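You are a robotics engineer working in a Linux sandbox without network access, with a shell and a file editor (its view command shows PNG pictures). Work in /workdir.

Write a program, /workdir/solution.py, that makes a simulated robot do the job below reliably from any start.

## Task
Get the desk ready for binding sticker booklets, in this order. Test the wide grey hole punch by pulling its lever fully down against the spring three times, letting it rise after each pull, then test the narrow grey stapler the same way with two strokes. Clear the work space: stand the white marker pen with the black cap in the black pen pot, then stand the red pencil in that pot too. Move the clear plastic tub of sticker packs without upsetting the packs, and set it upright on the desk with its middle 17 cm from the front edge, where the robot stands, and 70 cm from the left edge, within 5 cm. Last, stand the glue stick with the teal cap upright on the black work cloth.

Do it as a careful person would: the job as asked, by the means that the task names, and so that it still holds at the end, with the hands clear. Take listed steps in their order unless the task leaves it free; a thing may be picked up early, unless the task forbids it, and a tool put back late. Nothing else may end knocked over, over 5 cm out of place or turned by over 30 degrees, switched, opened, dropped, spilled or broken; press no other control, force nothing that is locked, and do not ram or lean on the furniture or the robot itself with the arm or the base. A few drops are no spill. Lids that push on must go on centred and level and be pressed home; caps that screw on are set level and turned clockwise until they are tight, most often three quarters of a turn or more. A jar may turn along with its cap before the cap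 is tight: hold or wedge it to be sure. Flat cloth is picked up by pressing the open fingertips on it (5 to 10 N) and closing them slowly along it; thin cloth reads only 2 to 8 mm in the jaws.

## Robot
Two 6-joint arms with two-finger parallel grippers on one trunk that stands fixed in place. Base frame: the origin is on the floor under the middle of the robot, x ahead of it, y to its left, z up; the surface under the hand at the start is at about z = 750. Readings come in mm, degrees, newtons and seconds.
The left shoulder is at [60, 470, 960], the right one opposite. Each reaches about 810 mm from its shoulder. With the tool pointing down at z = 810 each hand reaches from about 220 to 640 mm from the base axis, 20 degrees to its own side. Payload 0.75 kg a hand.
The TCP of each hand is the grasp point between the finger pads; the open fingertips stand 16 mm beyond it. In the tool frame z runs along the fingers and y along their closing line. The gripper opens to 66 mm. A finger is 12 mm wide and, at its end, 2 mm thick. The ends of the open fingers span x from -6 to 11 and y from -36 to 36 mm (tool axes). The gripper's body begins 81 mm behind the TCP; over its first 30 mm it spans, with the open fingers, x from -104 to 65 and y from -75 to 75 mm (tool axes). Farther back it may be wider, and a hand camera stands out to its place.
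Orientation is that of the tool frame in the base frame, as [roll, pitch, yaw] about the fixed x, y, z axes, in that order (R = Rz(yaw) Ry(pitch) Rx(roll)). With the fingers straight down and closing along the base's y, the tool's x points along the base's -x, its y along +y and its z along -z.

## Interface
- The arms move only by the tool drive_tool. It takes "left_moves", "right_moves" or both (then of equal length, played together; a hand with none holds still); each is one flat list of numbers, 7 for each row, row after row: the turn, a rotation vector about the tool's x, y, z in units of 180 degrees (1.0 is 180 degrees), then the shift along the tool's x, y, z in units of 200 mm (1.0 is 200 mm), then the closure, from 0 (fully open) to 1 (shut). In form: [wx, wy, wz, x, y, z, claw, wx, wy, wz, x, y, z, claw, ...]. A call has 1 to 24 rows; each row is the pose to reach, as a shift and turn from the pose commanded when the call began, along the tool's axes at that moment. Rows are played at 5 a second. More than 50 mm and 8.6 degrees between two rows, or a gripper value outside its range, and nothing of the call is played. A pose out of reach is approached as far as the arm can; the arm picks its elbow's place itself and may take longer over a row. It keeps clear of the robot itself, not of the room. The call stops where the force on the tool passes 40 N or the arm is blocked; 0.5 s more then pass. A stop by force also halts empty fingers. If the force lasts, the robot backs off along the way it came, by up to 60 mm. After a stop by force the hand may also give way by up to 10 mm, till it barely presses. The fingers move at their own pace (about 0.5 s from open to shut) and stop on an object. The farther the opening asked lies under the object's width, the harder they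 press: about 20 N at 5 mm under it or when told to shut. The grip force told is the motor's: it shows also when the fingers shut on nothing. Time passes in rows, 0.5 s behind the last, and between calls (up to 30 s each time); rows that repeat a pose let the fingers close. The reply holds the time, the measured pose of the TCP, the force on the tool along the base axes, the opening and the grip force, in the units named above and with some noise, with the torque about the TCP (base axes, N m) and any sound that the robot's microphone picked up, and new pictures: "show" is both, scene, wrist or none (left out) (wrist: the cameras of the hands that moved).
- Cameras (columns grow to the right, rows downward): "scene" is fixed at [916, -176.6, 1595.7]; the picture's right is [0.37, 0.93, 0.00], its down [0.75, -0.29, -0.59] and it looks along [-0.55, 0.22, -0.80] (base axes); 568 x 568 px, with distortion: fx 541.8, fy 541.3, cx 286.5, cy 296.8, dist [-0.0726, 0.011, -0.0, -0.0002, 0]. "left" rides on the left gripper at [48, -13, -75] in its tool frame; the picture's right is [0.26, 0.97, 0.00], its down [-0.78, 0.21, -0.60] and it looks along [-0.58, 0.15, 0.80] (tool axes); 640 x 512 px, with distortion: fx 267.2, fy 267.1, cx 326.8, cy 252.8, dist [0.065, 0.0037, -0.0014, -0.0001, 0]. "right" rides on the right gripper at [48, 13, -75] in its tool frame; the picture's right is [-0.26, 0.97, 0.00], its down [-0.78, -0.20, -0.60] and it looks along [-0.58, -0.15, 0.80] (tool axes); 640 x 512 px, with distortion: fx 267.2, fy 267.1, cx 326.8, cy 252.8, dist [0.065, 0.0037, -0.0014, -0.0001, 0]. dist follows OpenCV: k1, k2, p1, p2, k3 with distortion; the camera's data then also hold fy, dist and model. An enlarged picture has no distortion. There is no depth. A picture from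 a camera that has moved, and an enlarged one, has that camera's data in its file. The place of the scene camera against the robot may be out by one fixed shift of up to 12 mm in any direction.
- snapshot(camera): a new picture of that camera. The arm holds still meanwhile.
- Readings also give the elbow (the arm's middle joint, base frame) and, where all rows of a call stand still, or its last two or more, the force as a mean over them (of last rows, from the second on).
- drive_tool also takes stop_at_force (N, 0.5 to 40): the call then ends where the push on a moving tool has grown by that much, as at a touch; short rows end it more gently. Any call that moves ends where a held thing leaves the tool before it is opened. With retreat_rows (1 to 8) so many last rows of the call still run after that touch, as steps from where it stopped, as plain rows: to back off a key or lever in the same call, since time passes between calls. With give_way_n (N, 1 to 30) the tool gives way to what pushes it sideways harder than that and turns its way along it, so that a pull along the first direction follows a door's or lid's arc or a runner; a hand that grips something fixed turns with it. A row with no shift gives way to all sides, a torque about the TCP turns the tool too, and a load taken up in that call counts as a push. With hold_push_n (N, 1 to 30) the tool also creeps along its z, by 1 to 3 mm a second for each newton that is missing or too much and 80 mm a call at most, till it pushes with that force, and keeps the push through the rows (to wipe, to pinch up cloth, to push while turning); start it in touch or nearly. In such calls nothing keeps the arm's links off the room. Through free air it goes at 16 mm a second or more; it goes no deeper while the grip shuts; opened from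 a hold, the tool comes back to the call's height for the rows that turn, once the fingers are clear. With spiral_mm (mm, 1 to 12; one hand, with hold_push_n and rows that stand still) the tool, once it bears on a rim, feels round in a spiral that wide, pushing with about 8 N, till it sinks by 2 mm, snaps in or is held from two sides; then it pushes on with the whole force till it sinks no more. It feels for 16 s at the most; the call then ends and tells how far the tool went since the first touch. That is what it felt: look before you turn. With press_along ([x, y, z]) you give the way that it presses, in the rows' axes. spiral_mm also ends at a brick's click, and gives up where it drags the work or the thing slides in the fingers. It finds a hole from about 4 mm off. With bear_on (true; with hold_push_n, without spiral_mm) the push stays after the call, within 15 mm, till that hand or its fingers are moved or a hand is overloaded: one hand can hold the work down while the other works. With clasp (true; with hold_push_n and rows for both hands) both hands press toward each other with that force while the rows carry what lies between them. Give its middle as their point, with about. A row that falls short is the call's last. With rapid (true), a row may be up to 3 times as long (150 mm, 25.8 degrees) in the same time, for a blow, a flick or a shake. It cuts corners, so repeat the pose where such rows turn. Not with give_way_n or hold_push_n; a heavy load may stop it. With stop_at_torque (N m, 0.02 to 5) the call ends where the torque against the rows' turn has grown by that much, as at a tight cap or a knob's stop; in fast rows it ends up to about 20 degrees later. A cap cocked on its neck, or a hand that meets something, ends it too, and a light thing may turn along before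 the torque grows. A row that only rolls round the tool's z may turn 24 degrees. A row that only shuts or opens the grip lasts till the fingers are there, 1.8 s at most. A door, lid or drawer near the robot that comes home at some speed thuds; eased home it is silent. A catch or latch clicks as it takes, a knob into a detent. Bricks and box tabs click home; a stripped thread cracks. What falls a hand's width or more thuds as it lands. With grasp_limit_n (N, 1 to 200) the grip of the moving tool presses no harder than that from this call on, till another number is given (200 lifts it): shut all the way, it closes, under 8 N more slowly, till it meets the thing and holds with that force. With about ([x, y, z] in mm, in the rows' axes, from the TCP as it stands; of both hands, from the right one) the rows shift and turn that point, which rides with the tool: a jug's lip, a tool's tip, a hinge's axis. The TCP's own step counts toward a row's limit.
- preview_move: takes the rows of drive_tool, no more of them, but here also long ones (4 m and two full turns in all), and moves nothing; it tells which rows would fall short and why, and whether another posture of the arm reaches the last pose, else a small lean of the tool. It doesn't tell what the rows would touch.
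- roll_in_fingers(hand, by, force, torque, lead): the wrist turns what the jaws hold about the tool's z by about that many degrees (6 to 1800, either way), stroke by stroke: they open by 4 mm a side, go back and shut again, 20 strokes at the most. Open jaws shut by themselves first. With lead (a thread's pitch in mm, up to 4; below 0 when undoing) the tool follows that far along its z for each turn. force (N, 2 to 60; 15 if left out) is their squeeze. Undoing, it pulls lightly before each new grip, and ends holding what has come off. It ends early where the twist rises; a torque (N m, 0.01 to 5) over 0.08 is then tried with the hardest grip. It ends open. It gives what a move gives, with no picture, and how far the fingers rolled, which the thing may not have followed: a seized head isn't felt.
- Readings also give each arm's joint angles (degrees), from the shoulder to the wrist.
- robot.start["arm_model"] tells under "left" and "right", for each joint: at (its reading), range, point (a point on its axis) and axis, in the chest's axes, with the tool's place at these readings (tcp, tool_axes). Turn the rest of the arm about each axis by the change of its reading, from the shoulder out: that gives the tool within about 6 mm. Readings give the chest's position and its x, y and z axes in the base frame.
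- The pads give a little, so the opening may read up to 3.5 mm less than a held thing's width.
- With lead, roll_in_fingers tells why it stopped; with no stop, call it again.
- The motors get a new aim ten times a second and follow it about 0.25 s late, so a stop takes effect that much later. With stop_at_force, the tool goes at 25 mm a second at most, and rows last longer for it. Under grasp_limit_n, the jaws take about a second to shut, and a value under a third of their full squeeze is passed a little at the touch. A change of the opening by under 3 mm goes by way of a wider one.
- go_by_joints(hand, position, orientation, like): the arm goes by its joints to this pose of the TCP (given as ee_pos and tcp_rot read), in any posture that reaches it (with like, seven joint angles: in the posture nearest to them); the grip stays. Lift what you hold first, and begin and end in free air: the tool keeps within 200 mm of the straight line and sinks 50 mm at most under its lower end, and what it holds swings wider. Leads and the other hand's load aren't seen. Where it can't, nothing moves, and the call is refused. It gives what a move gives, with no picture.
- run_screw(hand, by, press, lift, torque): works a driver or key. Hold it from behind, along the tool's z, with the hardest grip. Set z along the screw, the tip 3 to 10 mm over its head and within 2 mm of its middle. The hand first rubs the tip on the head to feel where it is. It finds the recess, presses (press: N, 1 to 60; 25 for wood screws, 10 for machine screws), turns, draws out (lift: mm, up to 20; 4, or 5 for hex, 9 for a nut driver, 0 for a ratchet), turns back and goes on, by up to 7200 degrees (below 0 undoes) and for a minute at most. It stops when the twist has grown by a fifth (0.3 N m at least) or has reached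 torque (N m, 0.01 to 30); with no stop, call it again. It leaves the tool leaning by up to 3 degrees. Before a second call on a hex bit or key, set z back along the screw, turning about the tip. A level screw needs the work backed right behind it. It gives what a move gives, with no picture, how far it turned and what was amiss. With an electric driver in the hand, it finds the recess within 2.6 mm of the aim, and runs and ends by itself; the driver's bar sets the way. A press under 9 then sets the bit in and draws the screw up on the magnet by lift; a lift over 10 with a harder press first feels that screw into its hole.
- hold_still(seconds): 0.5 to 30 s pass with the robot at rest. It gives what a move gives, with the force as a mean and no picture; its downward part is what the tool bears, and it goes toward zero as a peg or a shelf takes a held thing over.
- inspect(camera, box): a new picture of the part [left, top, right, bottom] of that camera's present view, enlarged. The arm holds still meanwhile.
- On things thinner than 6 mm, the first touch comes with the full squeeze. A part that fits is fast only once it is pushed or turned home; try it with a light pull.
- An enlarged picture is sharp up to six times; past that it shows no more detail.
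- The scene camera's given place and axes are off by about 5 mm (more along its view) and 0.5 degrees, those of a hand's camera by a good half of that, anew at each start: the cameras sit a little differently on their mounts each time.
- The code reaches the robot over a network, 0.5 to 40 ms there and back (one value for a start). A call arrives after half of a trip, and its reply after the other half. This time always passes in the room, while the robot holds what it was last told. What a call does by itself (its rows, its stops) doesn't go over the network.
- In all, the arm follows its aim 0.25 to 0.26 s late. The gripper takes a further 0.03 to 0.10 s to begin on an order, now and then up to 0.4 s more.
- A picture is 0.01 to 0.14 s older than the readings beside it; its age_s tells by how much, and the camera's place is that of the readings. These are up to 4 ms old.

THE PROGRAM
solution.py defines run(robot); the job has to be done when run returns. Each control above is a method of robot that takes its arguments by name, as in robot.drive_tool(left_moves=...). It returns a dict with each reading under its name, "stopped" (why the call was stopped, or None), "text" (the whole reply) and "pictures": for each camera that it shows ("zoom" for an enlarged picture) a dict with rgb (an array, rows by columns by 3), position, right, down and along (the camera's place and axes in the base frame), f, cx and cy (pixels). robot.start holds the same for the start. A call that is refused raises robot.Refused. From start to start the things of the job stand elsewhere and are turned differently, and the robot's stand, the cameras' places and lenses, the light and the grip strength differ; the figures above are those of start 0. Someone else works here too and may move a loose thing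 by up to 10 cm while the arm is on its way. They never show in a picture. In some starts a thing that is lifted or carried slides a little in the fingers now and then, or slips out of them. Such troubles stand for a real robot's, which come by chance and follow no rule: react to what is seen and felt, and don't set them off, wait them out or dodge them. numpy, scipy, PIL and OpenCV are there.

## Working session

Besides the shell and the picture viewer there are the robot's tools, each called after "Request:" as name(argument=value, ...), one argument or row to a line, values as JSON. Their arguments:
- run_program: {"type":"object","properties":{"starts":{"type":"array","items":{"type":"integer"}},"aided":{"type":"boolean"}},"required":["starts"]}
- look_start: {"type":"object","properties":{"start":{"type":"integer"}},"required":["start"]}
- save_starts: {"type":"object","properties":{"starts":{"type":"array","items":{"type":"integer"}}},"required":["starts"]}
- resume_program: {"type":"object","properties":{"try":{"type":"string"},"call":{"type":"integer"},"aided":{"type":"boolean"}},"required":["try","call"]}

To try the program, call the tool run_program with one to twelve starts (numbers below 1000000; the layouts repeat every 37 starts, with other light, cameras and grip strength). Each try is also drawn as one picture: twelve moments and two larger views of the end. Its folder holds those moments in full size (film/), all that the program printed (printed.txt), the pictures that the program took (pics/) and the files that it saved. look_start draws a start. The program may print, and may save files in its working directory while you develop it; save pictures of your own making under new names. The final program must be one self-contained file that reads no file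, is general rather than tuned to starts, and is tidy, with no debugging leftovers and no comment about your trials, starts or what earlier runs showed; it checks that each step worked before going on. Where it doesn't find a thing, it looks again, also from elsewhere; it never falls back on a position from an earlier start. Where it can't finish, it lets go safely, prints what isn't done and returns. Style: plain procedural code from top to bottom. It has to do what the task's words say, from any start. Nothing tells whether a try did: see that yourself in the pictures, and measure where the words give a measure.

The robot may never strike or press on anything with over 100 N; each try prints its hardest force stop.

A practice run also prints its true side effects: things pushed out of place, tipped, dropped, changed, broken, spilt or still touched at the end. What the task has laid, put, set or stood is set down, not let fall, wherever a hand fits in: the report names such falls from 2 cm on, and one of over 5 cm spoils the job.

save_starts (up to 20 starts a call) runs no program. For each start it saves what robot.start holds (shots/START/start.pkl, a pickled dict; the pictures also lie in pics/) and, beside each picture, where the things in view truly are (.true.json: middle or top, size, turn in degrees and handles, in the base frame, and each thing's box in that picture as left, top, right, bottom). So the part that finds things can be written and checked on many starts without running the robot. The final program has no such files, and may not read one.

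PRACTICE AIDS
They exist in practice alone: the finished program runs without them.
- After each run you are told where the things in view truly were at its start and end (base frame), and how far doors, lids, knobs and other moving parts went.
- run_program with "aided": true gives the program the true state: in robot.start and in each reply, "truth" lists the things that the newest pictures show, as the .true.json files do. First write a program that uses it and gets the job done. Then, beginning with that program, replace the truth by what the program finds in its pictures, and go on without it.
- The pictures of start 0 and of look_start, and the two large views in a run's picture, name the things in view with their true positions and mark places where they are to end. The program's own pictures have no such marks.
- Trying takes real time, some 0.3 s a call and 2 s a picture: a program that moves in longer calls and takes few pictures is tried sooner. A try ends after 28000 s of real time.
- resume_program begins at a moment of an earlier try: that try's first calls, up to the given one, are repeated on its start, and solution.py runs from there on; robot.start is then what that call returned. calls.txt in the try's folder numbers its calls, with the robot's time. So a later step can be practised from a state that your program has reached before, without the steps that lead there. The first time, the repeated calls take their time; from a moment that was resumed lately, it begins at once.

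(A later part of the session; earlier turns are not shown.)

Request:
run_program(
  starts=[1043,1044,1045,1046,1047,1048],
)

```text
start 1043: the program ran to its end; ended at 560 s after 291 calls; force stops 0; side effects: none; picture: runs/065_start1043/film.png
truly, at the start (base frame, mm): hole punch lever middle [330.0, -110.0, 808.0], turned to -0.0 degrees (shut 0.0, open 16.0); stapler arm middle [360.0, 69.0, 791.0], turned to -0.0 degrees (shut 0.0, open 9.0); marker pen middle [513.0, 239.0, 759.0], turned 5.0 degrees; pen pot top [572.0, 466.0, 754.0], turned 44.0 degrees; pencil middle [335.0, 227.0, 754.0], turned -162.0 degrees; sticker tub middle [639.0, 77.0, 783.0], turned -135.0 degrees; desk front strip top [275.0, 50.0, 750.0], turned -90.0 degrees; glue stick middle [384.0, -206.0, 798.0], turned -102.0 degrees; work cloth middle [567.0, -239.0, 751.0]; hole punch middle [340.0, -110.0, 769.0], turned -90.0 degrees; stapler middle [360.0, 70.0, 766.0], turned -90.0 degrees; pebble sticker pack middle [628.0, 52.0, 781.0], turned -135.0 degrees; rosy sticker pack middle [640.0, 37.0, 787.0], turned -135.0 degrees; checked sticker pack middle [606.0, 90.0, 776.0], turned -135.0 degrees; pen case lid middle [661.0, -146.0, 772.0], turned to -0.0 degrees (shut 0.0, open 115.0); landscape sticker pack middle [643.0, 44.0, 786.0], turned -135.0 degrees
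truly, at the end (base frame, mm): hole punch lever middle [332.0, -110.0, 808.0], turned to -0.0 degrees (shut 0.0, open 16.0); stapler arm middle [360.0, 68.0, 791.0], turned to -0.0 degrees (shut 0.0, open 9.0); marker pen middle [574.0, 469.0, 821.0], turned 17.0 degrees; pen pot top [572.0, 466.0, 754.0], turned 44.0 degrees; pencil middle [550.0, 489.0, 839.0], turned -53.0 degrees; sticker tub middle [323.0, 257.0, 783.0], turned -174.0 degrees; desk front strip top [275.0, 50.0, 750.0], turned -90.0 degrees; glue stick middle [514.0, -274.0, 800.0], turned -106.0 degrees; work cloth middle [567.0, -239.0, 751.0]; pencil middle [564.0, 497.0, 839.0], turned -75.0 degrees; marker pen middle [559.0, 456.0, 821.0], turned 151.0 degrees; pen middle [593.0, 485.0, 825.0], turned -134.0 degrees; pencil middle [580.0, 435.0, 839.0], turned 106.0 degrees; index card middle [490.0, 840.0, 751.0], turned -87.0 degrees; pen pot middle [572.0, 466.0, 799.0], turned 44.0 degrees; pen middle [600.0, 459.0, 825.0], turned 164.0 degrees
truly, parts that move: hole punch lever turns from 0 (shut) to 16 (open) degrees: -0 at the start, -0 to 16 on the way, -0 at the end; stapler arm turns from 0 (shut) to 9 (open) degrees: -0 at the start, -0 to 9 on the way, -0 at the end; pen case lid turns from 0 (shut) to 115 (open) degrees: -0 at the start, -0 to -0 on the way, -0 at the end
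All done.

start 1044: the program ran to its end; ended at 586 s after 302 calls; force stops 0; side effects: none; picture: runs/065_start1044/film.png
truly, at the start (base frame, mm): hole punch lever middle [330.0, -110.0, 808.0], turned to -0.0 degrees (shut 0.0, open 16.0); stapler arm middle [360.0, 69.0, 791.0], turned to -0.0 degrees (shut 0.0, open 9.0); marker pen middle [456.0, 182.0, 759.0], turned 82.0 degrees; pen pot top [514.0, 420.0, 754.0], turned 104.0 degrees; pencil middle [293.0, 374.0, 754.0], turned -22.0 degrees; sticker tub middle [639.0, 77.0, 783.0], turned -135.0 degrees; desk front strip top [275.0, 50.0, 750.0], turned -90.0 degrees; glue stick middle [361.0, -252.0, 798.0], turned -79.0 degrees; work cloth middle [567.0, -239.0, 751.0]; pencil middle [483.0, 428.0, 839.0], turned -15.0 degrees; pen middle [493.0, 401.0, 825.0], turned 40.0 degrees; hole punch middle [340.0, -110.0, 769.0], turned -90.0 degrees; pencil middle [545.0, 412.0, 839.0], turned 166.0 degrees; marker pen middle [516.0, 403.0, 821.0], turned -149.0 degrees; pen middle [508.0, 447.0, 825.0], turned -74.0 degrees; pen middle [534.0, 441.0, 825.0], turned -136.0 degrees
truly, at the end (base frame, mm): hole punch lever middle [332.0, -110.0, 808.0], turned to -0.0 degrees (shut 0.0, open 16.0); stapler arm middle [360.0, 68.0, 791.0], turned to -0.0 degrees (shut 0.0, open 9.0); marker pen middle [516.0, 423.0, 821.0], turned 69.0 degrees; pencil middle [545.0, 428.0, 840.0], turned 7.0 degrees; sticker tub middle [315.0, 257.0, 783.0], turned -173.0 degrees; desk front strip top [275.0, 50.0, 750.0], turned -90.0 degrees; glue stick middle [503.0, -240.0, 800.0], turned -70.0 degrees; work cloth middle [567.0, -239.0, 751.0]; pencil middle [483.0, 428.0, 839.0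], turned -15.0 degrees; pen middle [508.0, 447.0, 825.0], turned -74.0 degrees; pen middle [493.0, 401.0, 825.0], turned 40.0 degrees; pen middle [534.0, 441.0, 824.0], turned -136.0 degrees; marker pen middle [516.0, 403.0, 821.0], turned -149.0 degrees; pencil middle [545.0, 412.0, 839.0], turned 166.0 degrees; pen pot middle [514.0, 420.0, 799.0], turned 104.0 degrees; pond sticker pack middle [319.0, 308.0, 771.0], turned -173.0 degrees
truly, parts that move: hole punch lever turns from 0 (shut) to 16 (open) degrees: -0 at the start, -0 to 16 on the way, -0 at the end; stapler arm turns from 0 (shut) to 9 (open) degrees: -0 at the start, -0 to 9 on the way, -0 at the end; pen case lid turns from 0 (shut) to 115 (open) degrees: -0 at the start, -0 to -0 on the way, -0 at the end
All done.

start 1045: the program ran to its end; ended at 608 s after 306 calls; force stops 0; side effects: none; picture: runs/065_start1045/film.png
truly, at the start (base frame, mm): hole punch lever middle [330.0, -110.0, 808.0], turned to -0.0 degrees (shut 0.0, open 16.0); stapler arm middle [360.0, 69.0, 791.0], turned to -0.0 degrees (shut 0.0, open 9.0); marker pen middle [465.0, 105.0, 759.0], turned 92.0 degrees; pen pot top [561.0, 287.0, 754.0], turned 101.0 degrees; pencil middle [381.0, 303.0, 754.0], turned -137.0 degrees; sticker tub middle [639.0, 77.0, 783.0], turned -135.0 degrees; desk front strip top [275.0, 50.0, 750.0], turned -90.0 degrees; glue stick middle [356.0, -218.0, 798.0], turned -62.0 degrees; work cloth middle [567.0, -239.0, 751.0]; pencil middle [531.0, 297.0, 839.0], turned -18.0 degrees; pen middle [539.0, 269.0, 825.0], turned 37.0 degrees; pen middle [557.0, 315.0, 825.0], turned -77.0 degrees; marker pen middle [562.0, 270.0, 821.0], turned -153.0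 degrees; pencil middle [591.0, 277.0, 839.0], turned 163.0 degrees; hole punch middle [340.0, -110.0, 769.0], turned -90.0 degrees; pen middle [582.0, 306.0, 825.0], turned -139.0 degrees
truly, at the end (base frame, mm): hole punch lever middle [333.0, -110.0, 808.0], turned to -0.0 degrees (shut 0.0, open 16.0); stapler arm middle [360.0, 68.0, 791.0], turned to -0.0 degrees (shut 0.0, open 9.0); marker pen middle [563.0, 294.0, 821.0], turned -5.0 degrees; pen pot top [561.0, 287.0, 754.0], turned 101.0 degrees; pencil middle [593.0, 292.0, 839.0], turned -178.0 degrees; sticker tub middle [320.0, 249.0, 783.0], turned -161.0 degrees; desk front strip top [275.0, 50.0, 750.0], turned -90.0 degrees; glue stick middle [518.0, -278.0, 800.0], turned -66.0 degrees; work cloth middle [567.0, -239.0, 751.0]; pond sticker pack middle [313.0, 301.0, 771.0], turned -161.0 degrees; lilac sticker pack middle [311.0, 300.0, 770.0], turned -161.0 degrees; night sticker pack middle [311.0, 297.0, 770.0], turned -161.0 degrees; letter sheet middle [530.0, -815.0, 750.0]; moon sticker pack middle [339.0, 297.0, 774.0], turned -161.0 degrees; tulip sticker pack middle [310.0, 289.0, 774.0], turned -161.0 degrees; rosebud sticker pack middle [307.0, 285.0, 775.0], turned -161.0 degrees
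truly, parts that move: hole punch lever turns from 0 (shut) to 16 (open) degrees: -0 at the start, -0 to 16 on the way, -0 at the end; stapler arm turns from 0 (shut) to 9 (open) degrees: -0 at the start, -0 to 9 on the way, -0 at the end; pen case lid turns from 0 (shut) to 115 (open) degrees: -0 at the start, -0 to -0 on the way, -0 at the end
All done.

start 1046: the program ran to its end; ended at 577 s after 288 calls; force stops 0; side effects: none; picture: runs/065_start1046/film.png
truly, at the start (base frame, mm): hole punch lever middle [330.0, -110.0, 808.0], turned to -0.0 degrees (shut 0.0, open 16.0); stapler arm middle [360.0, 69.0, 791.0], turned to -0.0 degrees (shut 0.0, open 9.0); marker pen middle [462.0, 132.0, 759.0], turned -96.0 degrees; pen pot top [618.0, 312.0, 754.0], turned -169.0 degrees; pencil middle [273.0, 246.0, 754.0], turned -178.0 degrees; sticker tub middle [639.0, 77.0, 783.0], turned -135.0 degrees; desk front strip top [275.0, 50.0, 750.0], turned -90.0 degrees; glue stick middle [352.0, -221.0, 798.0], turned 172.0 degrees; work cloth middle [567.0, -239.0, 751.0]; hole punch middle [340.0, -110.0, 769.0], turned -90.0 degrees; stapler middle [360.0, 70.0, 766.0], turned -90.0 degrees; pencil middle [608.0, 282.0, 839.0], turned 72.0 degrees; pen middle [590.0, 307.0, 825.0], turned 13.0 degrees; pen middle [598.0, 333.0, 825.0], turned -49.0 degrees; pen middle [636.0, 290.0, 825.0], turned 127.0 degrees; pencil middle [628.0, 342.0, 839.0], turned -107.0 degrees
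truly, at the end (base frame, mm): hole punch lever middle [335.0, -109.0, 808.0], turned to -0.0 degrees (shut 0.0, open 16.0); stapler arm middle [360.0, 68.0, 791.0], turned to -0.0 degrees (shut 0.0, open 9.0); marker pen middle [615.0, 306.0, 821.0], turned -34.0 degrees; pen pot top [618.0, 312.0, 754.0], turned -169.0 degrees; pencil middle [611.0, 343.0, 840.0], turned -98.0 degrees; sticker tub middle [321.0, 250.0, 783.0], turned -161.0 degrees; desk front strip top [275.0, 50.0, 750.0], turned -90.0 degrees; glue stick middle [512.0, -272.0, 800.0], turned 176.0 degrees; work cloth middle [567.0, -239.0, 751.0]; pond sticker pack middle [314.0, 301.0, 770.0], turned -161.0 degrees; lilac sticker pack middle [312.0, 300.0, 769.0], turned -161.0 degrees; night sticker pack middle [312.0, 297.0, 770.0], turned -161.0 degrees; moon sticker pack middle [340.0, 297.0, 774.0], turned -161.0 degrees; letter sheet middle [530.0, -815.0, 750.0]; tulip sticker pack middle [312.0, 289.0, 775.0], turned -161.0 degrees; rosebud sticker pack middle [309.0, 285.0, 776.0], turned -161.0 degrees
truly, parts that move: hole punch lever turns from 0 (shut) to 16 (open) degrees: -0 at the start, -0 to 16 on the way, -0 at the end; stapler arm turns from 0 (shut) to 9 (open) degrees: -0 at the start, -0 to 9 on the way, -0 at the end; pen case lid turns from 0 (shut) to 115 (open) degrees: -0 at the start, -0 to -0 on the way, -0 at the end; resin lamp switch slides from 0 (shut) to 12 (open) mm: 0 at the start, 0 to 0 on the way, 0 at the end
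All done.

start 1047: the program ran to its end; ended at 566 s after 299 calls; force stops 0; side effects: none; picture: runs/065_start1047/film.png
truly, at the start (base frame, mm): hole punch lever middle [330.0, -310.0, 808.0], turned to -0.0 degrees (shut 0.0, open 16.0); stapler arm middle [360.0, -131.0, 791.0], turned to -0.0 degrees (shut 0.0, open 9.0); marker pen middle [442.0, -153.0, 759.0], turned 115.0 degrees; pencil middle [328.0, 150.0, 754.0], turned -82.0 degrees; sticker tub middle [639.0, -123.0, 783.0], turned -135.0 degrees; desk front strip top [275.0, -150.0, 750.0], turned -90.0 degrees; glue stick middle [372.0, -418.0, 798.0], turned 40.0 degrees; work cloth middle [567.0, -439.0, 751.0]; pen middle [522.0, 253.0, 825.0], turned -1.0 degrees; stapler middle [360.0, -130.0, 766.0], turned -90.0 degrees; pencil middle [568.0, 227.0, 839.0], turned 125.0 degrees; marker pen middle [540.0, 240.0, 821.0], turned 169.0 degrees; pencil middle [533.0, 281.0, 839.0], turned -56.0 degrees; hole punch middle [340.0, -310.0, 769.0], turned -90.0 degrees; pen middle [579.0, 256.0, 825.0], turned -177.0 degrees; pen pot middle [550.0, 254.0, 799.0], turned 63.0 degrees
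truly, at the end (base frame, mm): hole punch lever middle [333.0, -310.0, 808.0], turned to -0.0 degrees (shut 0.0, open 16.0); stapler arm middle [360.0, -132.0, 791.0], turned to -0.0 degrees (shut 0.0, open 9.0); marker pen middle [548.0, 257.0, 821.0], turned -50.0 degrees; pen pot top [550.0, 254.0, 754.0], turned 63.0 degrees; pencil middle [522.0, 270.0, 840.0], turned -52.0 degrees; sticker tub middle [333.0, 59.0, 783.0], turned -26.0 degrees; desk front strip top [275.0, -150.0, 750.0], turned -90.0 degrees; glue stick middle [546.0, -460.0, 800.0], turned 41.0 degrees; work cloth middle [567.0, -439.0, 751.0]; hole punch middle [344.0, -310.0, 769.0], turned -90.0 degrees
truly, parts that move: hole punch lever turns from 0 (shut) to 16 (open) degrees: -0 at the start, -0 to 16 on the way, -0 at the end; stapler arm turns from 0 (shut) to 9 (open) degrees: -0 at the start, -0 to 9 on the way, -0 at the end; pen case lid turns from 0 (shut) to 115 (open) degrees: -0 at the start, -0 to -0 on the way, -0 at the end
All done.

start 1048: the program ran to its end; ended at 547 s after 279 calls; force stops 0; side effects: none; picture: runs/065_start1048/film.png
truly, at the start (base frame, mm): hole punch lever middle [280.0, -110.0, 808.0], turned to -0.0 degrees (shut 0.0, open 16.0); stapler arm middle [310.0, 69.0, 791.0], turned to -0.0 degrees (shut 0.0, open 9.0); marker pen middle [380.0, 217.0, 759.0], turned 101.0 degrees; pen pot top [556.0, 351.0, 754.0], turned -154.0 degrees; pencil middle [247.0, 360.0, 754.0], turned -66.0 degrees; sticker tub middle [589.0, 77.0, 783.0], turned -135.0 degrees; desk front strip top [225.0, 50.0, 750.0], turned -90.0 degrees; glue stick middle [318.0, -259.0, 798.0], turned -168.0 degrees; work cloth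 middle [517.0, -239.0, 751.0]; pen middle [530.0, 340.0, 825.0], turned 28.0 degrees; pencil middle [554.0, 319.0, 839.0], turned 87.0 degrees; pen middle [532.0, 366.0, 825.0], turned -34.0 degrees; pencil middle [558.0, 383.0, 839.0], turned -92.0 degrees; pen middle [579.0, 334.0, 825.0], turned 142.0 degrees; marker pen middle [572.0, 356.0, 821.0], turned -48.0 degrees; pen pot middle [556.0, 351.0, 799.0], turned -154.0 degrees
truly, at the end (base frame, mm): hole punch lever middle [283.0, -110.0, 808.0], turned to -0.0 degrees (shut 0.0, open 16.0); stapler arm middle [310.0, 68.0, 791.0], turned to -0.0 degrees (shut 0.0, open 9.0); marker pen middle [550.0, 347.0, 821.0], turned 23.0 degrees; pen pot top [556.0, 351.0, 754.0], turned -154.0 degrees; pencil middle [538.0, 324.0, 840.0], turned -126.0 degrees; sticker tub middle [288.0, 256.0, 783.0], turned -178.0 degrees; desk front strip top [225.0, 50.0, 750.0], turned -90.0 degrees; glue stick middle [485.0, -253.0, 800.0], turned -171.0 degrees; work cloth middle [517.0, -239.0, 751.0]; letter sheet middle [480.0, -815.0, 750.0]; index card middle [440.0, 840.0, 751.0], turned -87.0 degrees; pond sticker pack middle [295.0, 307.0, 773.0], turned -178.0 degrees; lilac sticker pack middle [293.0, 306.0, 772.0], turned -178.0 degrees; night sticker pack middle [292.0, 304.0, 772.0], turned -178.0 degrees; tulip sticker pack middle [289.0, 299.0, 775.0], turned -178.0 degrees; pen middle [532.0, 366.0, 824.0], turned -34.0 degrees
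truly, parts that move: hole punch lever turns from 0 (shut) to 16 (open) degrees: -0 at the start, -0 to 16 on the way, -0 at the end; stapler arm turns from 0 (shut) to 9 (open) degrees: -0 at the start, -0 to 9 on the way, -0 at the end; pen case lid turns from 0 (shut) to 115 (open) degrees: -0 at the start, -0 to -0 on the way, -0 at the end; resin lamp switch slides from 0 (shut) to 12 (open) mm: 0 at the start, 0 to 0 on the way, 0 at the end
All done.
```

```bash
cd /workdir; cmp solution.py dev/final_v6.py && echo same; wc -l solution.py
```

```text
same
2080 solution.py
```

Request:
run_program(
  starts=[1049,1050,1051,1052,1053,1054],
)

```text
start 1049: the program ran to its end; ended at 547 s after 291 calls; force stops 0; side effects: none; picture: runs/066_start1049/film.png
truly, at the start (base frame, mm): hole punch lever middle [280.0, -160.0, 808.0], turned to -0.0 degrees (shut 0.0, open 16.0); stapler arm middle [310.0, 19.0, 791.0], turned to -0.0 degrees (shut 0.0, open 9.0); marker pen middle [401.0, 17.0, 759.0], turned -109.0 degrees; pencil middle [336.0, 313.0, 754.0], turned -103.0 degrees; sticker tub middle [589.0, 27.0, 783.0], turned -135.0 degrees; desk front strip top [225.0, 0.0, 750.0], turned -90.0 degrees; glue stick middle [281.0, -307.0, 798.0], turned 5.0 degrees; work cloth middle [517.0, -289.0, 751.0]; hole punch middle [290.0, -160.0, 769.0], turned -90.0 degrees; stapler middle [310.0, 20.0, 766.0], turned -90.0 degrees; pencil middle [559.0, 263.0, 839.0], turned 36.0 degrees; pen middle [588.0, 252.0, 825.0], turned 94.0 degrees; marker pen middle [571.0, 290.0, 821.0], turned 80.0 degrees; pen middle [584.0, 309.0, 825.0], turned -90.0 degrees; pen middle [610.0, 268.0, 825.0], turned 156.0 degrees; pencil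 middle [612.0, 299.0, 839.0], turned -145.0 degrees
truly, at the end (base frame, mm): hole punch lever middle [284.0, -160.0, 808.0], turned to -0.0 degrees (shut 0.0, open 16.0); stapler arm middle [310.0, 18.0, 791.0], turned to -0.0 degrees (shut 0.0, open 9.0); marker pen middle [590.0, 277.0, 821.0], turned -58.0 degrees; pen pot top [585.0, 281.0, 754.0], turned -26.0 degrees; pencil middle [602.0, 254.0, 840.0], turned 126.0 degrees; sticker tub middle [289.0, 199.0, 783.0], turned -179.0 degrees; desk front strip top [225.0, 0.0, 750.0], turned -90.0 degrees; glue stick middle [491.0, -313.0, 800.0], turned 4.0 degrees; work cloth middle [517.0, -289.0, 751.0]; letter sheet middle [480.0, -865.0, 750.0]
truly, parts that move: hole punch lever turns from 0 (shut) to 16 (open) degrees: -0 at the start, -0 to 16 on the way, -0 at the end; stapler arm turns from 0 (shut) to 9 (open) degrees: -0 at the start, -0 to 9 on the way, -0 at the end; pen case lid turns from 0 (shut) to 115 (open) degrees: -0 at the start, -0 to -0 on the way, -0 at the end; resin lamp switch slides from 0 (shut) to 12 (open) mm: 0 at the start, 0 to 0 on the way, 0 at the end; resin lamp drawer slides from 0 (shut) to 105 (open) mm: 0 at the start, 0 to 0 on the way, 0 at the end
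All done.

start 1050: the program ran to its end; ended at 568 s after 293 calls; force stops 0; side effects: none; picture: runs/066_start1050/film.png
truly, at the start (base frame, mm): hole punch lever middle [330.0, -110.0, 808.0], turned to -0.0 degrees (shut 0.0, open 16.0); stapler arm middle [360.0, 69.0, 791.0], turned to -0.0 degrees (shut 0.0, open 9.0); marker pen middle [451.0, 136.0, 759.0], turned -116.0 degrees; pen pot top [655.0, 343.0, 754.0], turned -104.0 degrees; pencil middle [273.0, 333.0, 754.0], turned 57.0 degrees; sticker tub middle [639.0, 77.0, 783.0], turned -135.0 degrees; desk front strip top [275.0, 50.0, 750.0], turned -90.0 degrees; glue stick middle [395.0, -210.0, 798.0], turned -134.0 degrees; work cloth middle [567.0, -239.0, 751.0]; hole punch middle [340.0, -110.0, 769.0], turned -90.0 degrees; stapler middle [360.0, 70.0, 766.0], turned -90.0 degrees; checked sticker pack middle [606.0, 90.0, 776.0], turned -135.0 degrees; pebble sticker pack middle [628.0, 52.0, 781.0], turned -135.0 degrees; star sticker book middle [614.0, 89.0, 774.0], turned -135.0 degrees; rosy sticker pack middle [640.0, 37.0, 787.0], turned -135.0 degrees; posy sticker pack middle [618.0, 96.0, 777.0], turned -135.0 degrees
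truly, at the end (base frame, mm): hole punch lever middle [332.0, -110.0, 808.0], turned to -0.0 degrees (shut 0.0, open 16.0); stapler arm middle [360.0, 68.0, 791.0], turned to -0.0 degrees (shut 0.0, open 9.0); marker pen middle [658.0, 336.0, 821.0], turned 15.0 degrees; pen pot top [655.0, 343.0, 754.0], turned -104.0 degrees; pencil middle [634.0, 319.0, 840.0], turned -129.0 degrees; sticker tub middle [318.0, 250.0, 783.0], turned -180.0 degrees; desk front strip top [275.0, 50.0, 750.0], turned -90.0 degrees; glue stick middle [512.0, -269.0, 800.0], turned -139.0 degrees; work cloth middle [567.0, -239.0, 751.0]; pond sticker pack middle [327.0, 301.0, 771.0], turned -180.0 degrees; lilac sticker pack middle [325.0, 301.0, 769.0], turned -180.0 degrees; night sticker pack middle [324.0, 298.0, 770.0], turned -180.0 degrees; letter sheet middle [530.0, -815.0, 750.0]; tulip sticker pack middle [321.0, 291.0, 774.0], turned -180.0 degrees; rosebud sticker pack middle [317.0, 288.0, 775.0], turned -180.0 degrees; checked sticker pack middle [303.0, 285.0, 776.0], turned -180.0 degrees
truly, parts that move: hole punch lever turns from 0 (shut) to 16 (open) degrees: -0 at the start, -0 to 16 on the way, -0 at the end; stapler arm turns from 0 (shut) to 9 (open) degrees: -0 at the start, -0 to 9 on the way, -0 at the end; pen case lid turns from 0 (shut) to 115 (open) degrees: -0 at the start, -0 to -0 on the way, -0 at the end
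All done.

start 1051: the program ran to its end; ended at 568 s after 283 calls; force stops 0; side effects: none; picture: runs/066_start1051/film.png
truly, at the start (base frame, mm): hole punch lever middle [330.0, -110.0, 808.0], turned to -0.0 degrees (shut 0.0, open 16.0); stapler arm middle [360.0, 69.0, 791.0], turned to -0.0 degrees (shut 0.0, open 9.0); marker pen middle [430.0, 113.0, 759.0], turned 100.0 degrees; pen pot top [625.0, 328.0, 754.0], turned 75.0 degrees; pencil middle [325.0, 303.0, 754.0], turned -170.0 degrees; sticker tub middle [639.0, 77.0, 783.0], turned -135.0 degrees; desk front strip top [275.0, 50.0, 750.0], turned -90.0 degrees; glue stick middle [386.0, -215.0, 798.0], turned 111.0 degrees; work cloth middle [567.0, -239.0, 751.0]; hole punch middle [340.0, -110.0, 769.0], turned -90.0 degrees; stapler middle [360.0, 70.0, 766.0], turned -90.0 degrees; pen case lid middle [661.0, -146.0, 772.0], turned to -0.0 degrees (shut 0.0, open 115.0); rosy sticker pack middle [640.0, 37.0, 787.0], turned -135.0 degrees; pebble sticker pack middle [628.0, 52.0, 781.0], turned -135.0 degrees; checked sticker pack middle [606.0, 90.0, 776.0], turned -135.0 degrees; landscape sticker pack middle [643.0, 44.0, 786.0], turned -135.0 degrees
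truly, at the end (base frame, mm): hole punch lever middle [332.0, -110.0, 808.0], turned to -0.0 degrees (shut 0.0, open 16.0); stapler arm middle [360.0, 68.0, 791.0], turned to -0.0 degrees (shut 0.0, open 9.0); marker pen middle [619.0, 336.0, 821.0], turned -33.0 degrees; pencil middle [647.0, 351.0, 839.0], turned -123.0 degrees; sticker tub middle [327.0, 253.0, 783.0], turned -161.0 degrees; desk front strip top [275.0, 50.0, 750.0], turned -90.0 degrees; glue stick middle [506.0, -256.0, 800.0], turned 111.0 degrees; work cloth middle [567.0, -239.0, 751.0]; index card middle [490.0, 840.0, 751.0], turned -87.0 degrees; pond sticker pack middle [321.0, 305.0, 769.0], turned -161.0 degrees; lilac sticker pack middle [320.0, 304.0, 768.0], turned -161.0 degrees; night sticker pack middle [320.0, 300.0, 770.0], turned -161.0 degrees; letter sheet middle [530.0, -815.0, 750.0]; moon sticker pack middle [348.0, 299.0, 774.0], turned -161.0 degrees; tulip sticker pack middle [320.0, 292.0, 775.0], turned -161.0 degrees; rosebud sticker pack middle [316.0, 288.0, 776.0], turned -161.0 degrees
truly, parts that move: hole punch lever turns from 0 (shut) to 16 (open) degrees: -0 at the start, -0 to 16 on the way, -0 at the end; stapler arm turns from 0 (shut) to 9 (open) degrees: -0 at the start, -0 to 9 on the way, -0 at the end; pen case lid turns from 0 (shut) to 115 (open) degrees: -0 at the start, -0 to -0 on the way, -0 at the end
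All done.

start 1052: the program ran to its end; ended at 542 s after 289 calls; force stops 0; side effects: none; picture: runs/066_start1052/film.png
truly, at the start (base frame, mm): hole punch lever middle [330.0, -310.0, 808.0], turned to -0.0 degrees (shut 0.0, open 16.0); stapler arm middle [360.0, -131.0, 791.0], turned to -0.0 degrees (shut 0.0, open 9.0); marker pen middle [502.0, 62.0, 759.0], turned 161.0 degrees; pen pot top [505.0, 272.0, 754.0], turned -64.0 degrees; pencil middle [347.0, 105.0, 754.0], turned -116.0 degrees; sticker tub middle [639.0, -123.0, 783.0], turned -135.0 degrees; desk front strip top [275.0, -150.0, 750.0], turned -90.0 degrees; glue stick middle [370.0, -454.0, 798.0], turned 69.0 degrees; work cloth middle [567.0, -439.0, 751.0]; hole punch middle [340.0, -310.0, 769.0], turned -90.0 degrees; pencil middle [473.0, 274.0, 839.0], turned -2.0 degrees; pen middle [490.0, 247.0, 825.0], turned 56.0 degrees; pen middle [517.0, 246.0, 825.0], turned 118.0 degrees; pencil middle [537.0, 270.0, 839.0], turned 177.0 degrees; marker pen middle [500.0, 288.0, 821.0], turned 43.0 degrees; pen case lid middle [661.0, -346.0, 772.0], turned to -0.0 degrees (shut 0.0, open 115.0)
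truly, at the end (base frame, mm): hole punch lever middle [333.0, -310.0, 808.0], turned to -0.0 degrees (shut 0.0, open 16.0); stapler arm middle [360.0, -132.0, 791.0], turned to -0.0 degrees (shut 0.0, open 9.0); marker pen middle [510.0, 269.0, 821.0], turned -79.0 degrees; pen pot top [505.0, 272.0, 754.0], turned -64.0 degrees; pencil middle [489.0, 292.0, 833.0], turned -79.0 degrees; sticker tub middle [347.0, 59.0, 783.0], turned -28.0 degrees; desk front strip top [275.0, -150.0, 750.0], turned -90.0 degrees; glue stick middle [542.0, -459.0, 800.0], turned 85.0 degrees; work cloth middle [567.0, -439.0, 751.0]; hole punch middle [344.0, -310.0, 769.0], turned -90.0 degrees
truly, parts that move: hole punch lever turns from 0 (shut) to 16 (open) degrees: -0 at the start, -0 to 16 on the way, -0 at the end; stapler arm turns from 0 (shut) to 9 (open) degrees: -0 at the start, -0 to 9 on the way, -0 at the end; pen case lid turns from 0 (shut) to 115 (open) degrees: -0 at the start, -0 to -0 on the way, -0 at the end
All done.

start 1053: the program ran to its end; ended at 554 s after 280 calls; force stops 0; side effects: none; picture: runs/066_start1053/film.png
truly, at the start (base frame, mm): hole punch lever middle [330.0, -60.0, 808.0], turned to -0.0 degrees (shut 0.0, open 16.0); stapler arm middle [360.0, 119.0, 791.0], turned to -0.0 degrees (shut 0.0, open 9.0); marker pen middle [460.0, 192.0, 759.0], turned 69.0 degrees; pen pot top [618.0, 369.0, 754.0], turned -43.0 degrees; pencil middle [327.0, 397.0, 754.0], turned 110.0 degrees; sticker tub middle [639.0, 127.0, 783.0], turned -135.0 degrees; desk front strip top [275.0, 100.0, 750.0], turned -90.0 degrees; glue stick middle [380.0, -169.0, 798.0], turned 43.0 degrees; work cloth middle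 [567.0, -189.0, 751.0]; hole punch middle [340.0, -60.0, 769.0], turned -90.0 degrees; stapler middle [360.0, 120.0, 766.0], turned -90.0 degrees; pencil middle [588.0, 359.0, 839.0], turned 19.0 degrees; pen middle [613.0, 341.0, 825.0], turned 77.0 degrees; marker pen middle [607.0, 382.0, 821.0], turned 63.0 degrees; pen middle [625.0, 396.0, 825.0], turned -107.0 degrees; pencil middle [649.0, 378.0, 839.0], turned -162.0 degrees
truly, at the end (base frame, mm): hole punch lever middle [333.0, -60.0, 808.0], turned to -0.0 degrees (shut 0.0, open 16.0); stapler arm middle [360.0, 118.0, 791.0], turned to -0.0 degrees (shut 0.0, open 9.0); marker pen middle [599.0, 349.0, 822.0], turned 27.0 degrees; pen pot top [618.0, 369.0, 754.0], turned -43.0 degrees; pencil middle [639.0, 393.0, 839.0], turned -114.0 degrees; sticker tub middle [325.0, 302.0, 783.0], turned -149.0 degrees; desk front strip top [275.0, 100.0, 750.0], turned -90.0 degrees; glue stick middle [496.0, -227.0, 800.0], turned 40.0 degrees; work cloth middle [567.0, -189.0, 751.0]; moon sticker pack middle [334.0, 352.0, 774.0], turned -149.0 degrees; pond sticker pack middle [307.0, 351.0, 770.0], turned -149.0 degrees; lilac sticker pack middle [306.0, 349.0, 769.0], turned -149.0 degrees; night sticker pack middle [307.0, 346.0, 770.0], turned -149.0 degrees; tulip sticker pack middle [308.0, 339.0, 775.0], turned -149.0 degrees; rosebud sticker pack middle [306.0, 334.0, 776.0], turned -149.0 degrees; letter sheet middle [530.0, -765.0, 750.0]
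truly, parts that move: hole punch lever turns from 0 (shut) to 16 (open) degrees: -0 at the start, -0 to 16 on the way, -0 at the end; stapler arm turns from 0 (shut) to 9 (open) degrees: -0 at the start, -0 to 9 on the way, -0 at the end; resin lamp switch slides from 0 (shut) to 12 (open) mm: 0 at the start, 0 to 0 on the way, 0 at the end; pen case lid turns from 0 (shut) to 115 (open) degrees: -0 at the start, -0 to -0 on the way, -0 at the end
All done.

start 1054: the program ran to its end; ended at 652 s after 334 calls; force stops 0; side effects: none; picture: runs/066_start1054/film.png
truly, at the start (base frame, mm): hole punch lever middle [330.0, -60.0, 808.0], turned to -0.0 degrees (shut 0.0, open 16.0); stapler arm middle [360.0, 119.0, 791.0], turned to -0.0 degrees (shut 0.0, open 9.0); marker pen middle [439.0, 145.0, 759.0], turned -79.0 degrees; pencil middle [355.0, 428.0, 754.0], turned -122.0 degrees; sticker tub middle [639.0, 127.0, 783.0], turned -135.0 degrees; desk front strip top [275.0, 100.0, 750.0], turned -90.0 degrees; glue stick middle [374.0, -143.0, 798.0], turned 178.0 degrees; work cloth middle [567.0, -189.0, 751.0]; hole punch middle [340.0, -60.0, 769.0], turned -90.0 degrees; stapler middle [360.0, 120.0, 766.0], turned -90.0 degrees; pencil middle [641.0, 356.0, 839.0], turned 7.0 degrees; pen middle [662.0, 332.0, 825.0], turned 65.0 degrees; pond sticker pack middle [610.0, 171.0, 769.0], turned -135.0 degrees; lilac sticker pack middle [610.0, 168.0, 768.0], turned -135.0 degrees; marker pen middle [665.0, 374.0, 821.0], turned 52.0 degrees; night sticker pack middle [613.0, 165.0, 770.0], turned -135.0 degrees
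truly, at the end (base frame, mm): hole punch lever middle [333.0, -60.0, 808.0], turned to -0.0 degrees (shut 0.0, open 16.0); stapler arm middle [360.0, 118.0, 791.0], turned to -0.0 degrees (shut 0.0, open 9.0); marker pen middle [681.0, 360.0, 821.0], turned -2.0 degrees; pen pot top [673.0, 359.0, 754.0], turned -55.0 degrees; pencil middle [700.0, 377.0, 839.0], turned -133.0 degrees; sticker tub middle [327.0, 306.0, 783.0], turned -174.0 degrees; desk front strip top [275.0, 100.0, 750.0], turned -90.0 degrees; glue stick middle [500.0, -233.0, 800.0], turned 176.0 degrees; work cloth middle [567.0, -189.0, 751.0]; pond sticker pack middle [332.0, 358.0, 769.0], turned -174.0 degrees; lilac sticker pack middle [330.0, 356.0, 768.0], turned -174.0 degrees; night sticker pack middle [329.0, 352.0, 770.0], turned -174.0 degrees; tulip sticker pack middle [327.0, 345.0, 775.0], turned -174.0 degrees; rosebud sticker pack middle [323.0, 342.0, 776.0], turned -174.0 degrees; checked sticker pack middle [309.0, 337.0, 776.0], turned -174.0 degrees; sprig sticker pack middle [329.0, 339.0, 775.0], turned -174.0 degrees
truly, parts that move: hole punch lever turns from 0 (shut) to 16 (open) degrees: -0 at the start, -0 to 16 on the way, -0 at the end; stapler arm turns from 0 (shut) to 9 (open) degrees: -0 at the start, -0 to 9 on the way, -0 at the end; pen case lid turns from 0 (shut) to 115 (open) degrees: -0 at the start, -0 to -0 on the way, -0 at the end; resin lamp switch slides from 0 (shut) to 12 (open) mm: 0 at the start, 0 to 0 on the way, 0 at the end; resin lamp drawer slides from 0 (shut) to 105 (open) mm: 0 at the start, 0 to 0 on the way, 0 at the end
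Trouble: the glue stick has been moved.
Trouble: no hand gets at the glue stick.
All done.
```

View /workdir/runs/066_start1052/film.png

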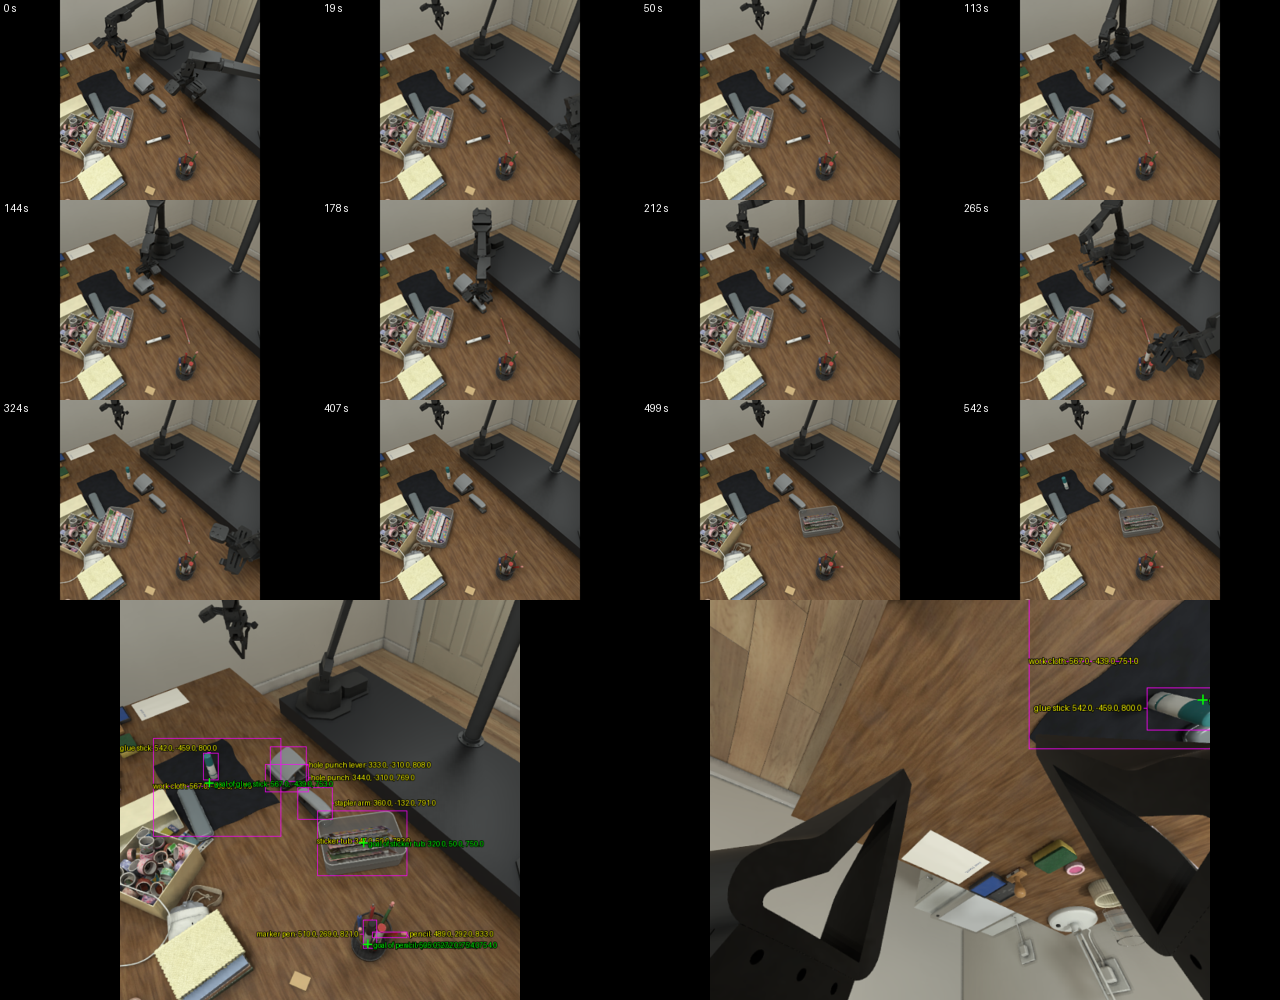

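View /workdir/runs/066_start1054/film.png

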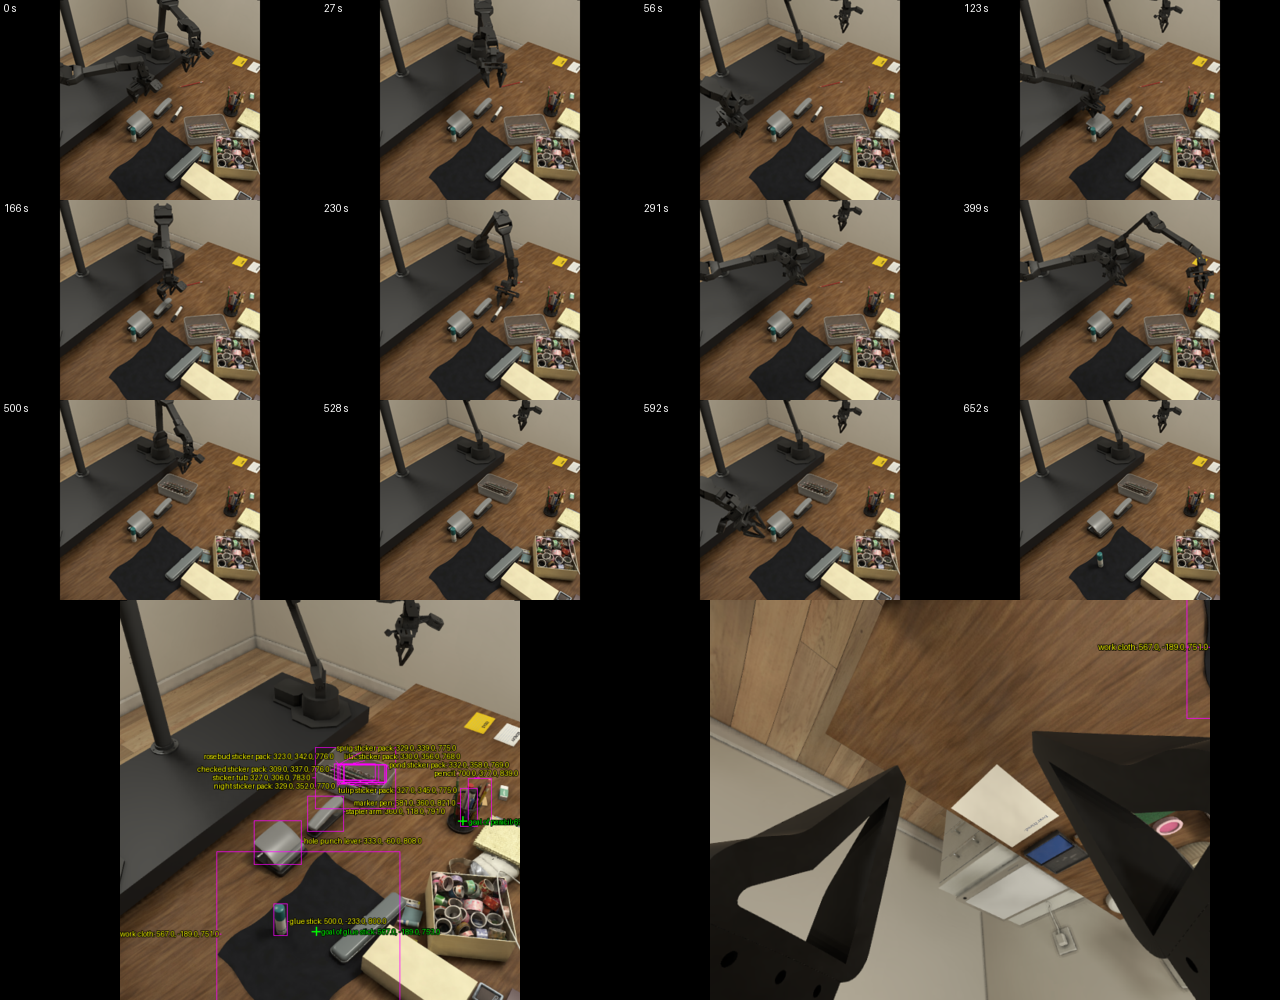

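```bash
cd /workdir; ls runs/066_start1052 runs/066_start1052/film; ls runs/066_start1052/pics | grep png | tr '\n' ' '; echo; ls runs/066_start1054/pics | grep png | tr '\n' ' '; echo; tail -75 runs/066_start1054/calls.txt | cut -c1-150
```

```text
runs/066_start1052:
calls.txt
film
film.png
pics
printed.txt
solution.py

runs/066_start1052/film:
00_0s.png
01_19s.png
02_50s.png
03_113s.png
04_144s.png
05_178s.png
06_212s.png
07_265s.png
08_324s.png
09_407s.png
10_499s.png
11_542s.png
000_left.png 000_right.png 000_scene.png 005_scene.png 006_scene.png 010_left.png 012_left.png 015_left.png 017_left.png 020_left.png 022_left.png 025_left.png 031_right.png 033_right.png 036_right.png 038_right.png 041_right.png 043_right.png 047_scene.png 051_right.png 052_zoom.png 054_right.png 055_zoom.png 088_scene.png 093_right.png 094_zoom.png 096_right.png 097_zoom.png 116_scene.png 120_right.png 121_zoom.png 122_zoom.png 129_left.png 130_zoom.png 136_left.png 137_zoom.png 148_right.png 149_zoom.png 150_zoom.png 152_zoom.png 153_zoom.png 156_zoom.png 157_zoom.png 160_zoom.png 161_zoom.png 166_zoom.png 167_zoom.png 178_right.png 179_zoom.png 180_zoom.png 183_scene.png 186_right.png 187_zoom.png 188_zoom.png 195_left.png 196_zoom.png 201_left.png 202_zoom.png 211_right.png 212_zoom.png 213_zoom.png 219_zoom.png 220_zoom.png 224_zoom.png 225_zoom.png 229_zoom.png 230_zoom.png 240_right.png 241_zoom.png 242_zoom.png 246_scene.png 247_scene.png 248_zoom.png 251_right.png 252_zoom.png 256_right.png 257_zoom.png 265_right.png 266_zoom.png 268_right.png 269_zoom.png 278_right.png 279_zoom.png 297_scene.png 298_zoom.png 299_scene.png 300_scene.png 303_right.png 304_zoom.png 308_right.png 309_zoom.png 323_right.png 324_zoom.png 
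000_left.png 000_right.png 000_scene.png 006_scene.png 007_scene.png 011_left.png 013_left.png 016_left.png 018_left.png 021_left.png 023_left.png 026_left.png 032_right.png 034_right.png 037_right.png 039_right.png 042_right.png 044_right.png 048_scene.png 052_right.png 053_zoom.png 055_right.png 056_zoom.png 084_scene.png 087_left.png 088_zoom.png 091_left.png 092_zoom.png 110_scene.png 115_right.png 116_zoom.png 117_zoom.png 124_left.png 125_zoom.png 129_left.png 130_zoom.png 140_right.png 141_zoom.png 142_zoom.png 146_zoom.png 147_zoom.png 153_zoom.png 154_zoom.png 157_zoom.png 158_zoom.png 170_right.png 171_zoom.png 172_zoom.png 175_scene.png 178_right.png 179_zoom.png 180_zoom.png 187_left.png 188_zoom.png 192_left.png 193_zoom.png 204_right.png 205_zoom.png 206_zoom.png 214_zoom.png 215_zoom.png 219_zoom.png 220_zoom.png 228_zoom.png 229_zoom.png 239_right.png 240_zoom.png 241_zoom.png 245_scene.png 246_scene.png 247_zoom.png 251_left.png 252_zoom.png 259_left.png 260_zoom.png 268_left.png 269_zoom.png 273_left.png 274_zoom.png 292_scene.png 293_zoom.png 294_scene.png 295_scene.png 298_right.png 299_zoom.png 303_right.png 304_zoom.png 307_scene.png 308_scene.png 312_left.png 314_left.png 316_left.png 318_left.png 320_left.png 322_left.png 325_left.png 330_right.png 332_right.png 334_right.png 336_right.png 338_right.png 341_right.png 344_scene.png 347_right.png 348_zoom.png 353_right.png 354_zoom.png 370_right.png 371_zoom.png 
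260 509.7 s drive_tool
261 513.2 s drive_tool
262 513.2 s snapshot
263 513.3 s inspect
264 515.4 s drive_tool
265 517.0 s drive_tool
266 518.3 s drive_tool
267 518.3 s snapshot
268 518.4 s inspect
269 523.2 s drive_tool
270 526.7 s drive_tool
271 526.7 s snapshot
272 527.9 s snapshot
273 529.5 s drive_tool
274 532.9 s drive_tool
275 536.0 s drive_tool
276 536.0 s snapshot
277 540.0 s drive_tool
278 540.0 s snapshot
279 543.1 s drive_tool
280 543.1 s snapshot
281 547.4 s drive_tool
282 547.4 s snapshot
283 552.3 s drive_tool
284 552.3 s snapshot
285 555.3 s drive_tool
286 555.3 s snapshot
287 559.9 s drive_tool
288 560.0 s snapshot
289 563.6 s drive_tool
290 567.1 s drive_tool
291 568.5 s drive_tool
292 573.8 s drive_tool
293 573.8 s snapshot
294 577.6 s drive_tool
295 577.6 s snapshot
296 580.3 s drive_tool
297 580.3 s snapshot
298 584.7 s drive_tool
299 584.7 s snapshot
300 588.1 s drive_tool
301 588.2 s snapshot
302 591.6 s drive_tool
303 591.6 s snapshot
304 594.8 s drive_tool
305 597.8 s drive_tool
306 601.6 s snapshot
307 606.0 s drive_tool
308 609.5 s drive_tool
309 609.5 s snapshot
310 609.6 s inspect
311 611.6 s drive_tool
312 613.1 s drive_tool
313 614.5 s drive_tool
314 615.8 s drive_tool
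315 615.8 s snapshot
316 615.9 s inspect
317 620.4 s drive_tool
318 621.8 s drive_tool
319 623.5 s drive_tool
320 625.9 s drive_tool
321 627.4 s drive_tool
322 629.1 s drive_tool
323 630.9 s drive_tool
324 632.2 s drive_tool
325 634.1 s drive_tool
326 636.3 s drive_tool
327 638.2 s drive_tool
328 641.2 s drive_tool
329 642.5 s drive_tool
330 645.5 s drive_tool
331 645.5 s snapshot
332 645.6 s inspect
333 649.4 s drive_tool
334 652.3 s drive_tool
```

```bash
cd /workdir/dev; cat sh.py | head -40; grep -n "has been moved\|no hand gets" ../solution.py; python3 sh.py ../runs/066_start1054 295 298 299 303 304 308 344 347 348 353 354
```

```text
import sys,glob,cv2,numpy as np
d=sys.argv[1]; ims=[]
for n in sys.argv[2:]:
    f=glob.glob(f'../runs/{d}/pics/{int(n):03d}_*.png')[0]; im=cv2.imread(f); im=cv2.resize(im,(420,420) if im.shape[0]==im.shape[1] else (420,336)); im=np.pad(im,((0,420-im.shape[0]),(0,0),(0,0)))
    cv2.putText(im,n,(4,16),0,0.6,(0,255,255),1); ims.append(im)
while len(ims)%4: ims.append(ims[0]*0)
cv2.imwrite('../viz/a.png',np.vstack([np.hstack(ims[i:i+4]) for i in range(0,len(ims),4)]))
1035:        raise RuntimeError(f"the {name} has been moved")
1042:        raise RuntimeError(f"no hand gets at the {name}")
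1077:        raise RuntimeError(f"no hand gets at the {name}")
1348:    """Whether a rod reaches in under the robot's stand, or lies where no hand gets round it."""
1361:            raise RuntimeError(f"no hand gets at the {name}")
1979:        raise RuntimeError(f"no hand gets at the {name}")
```

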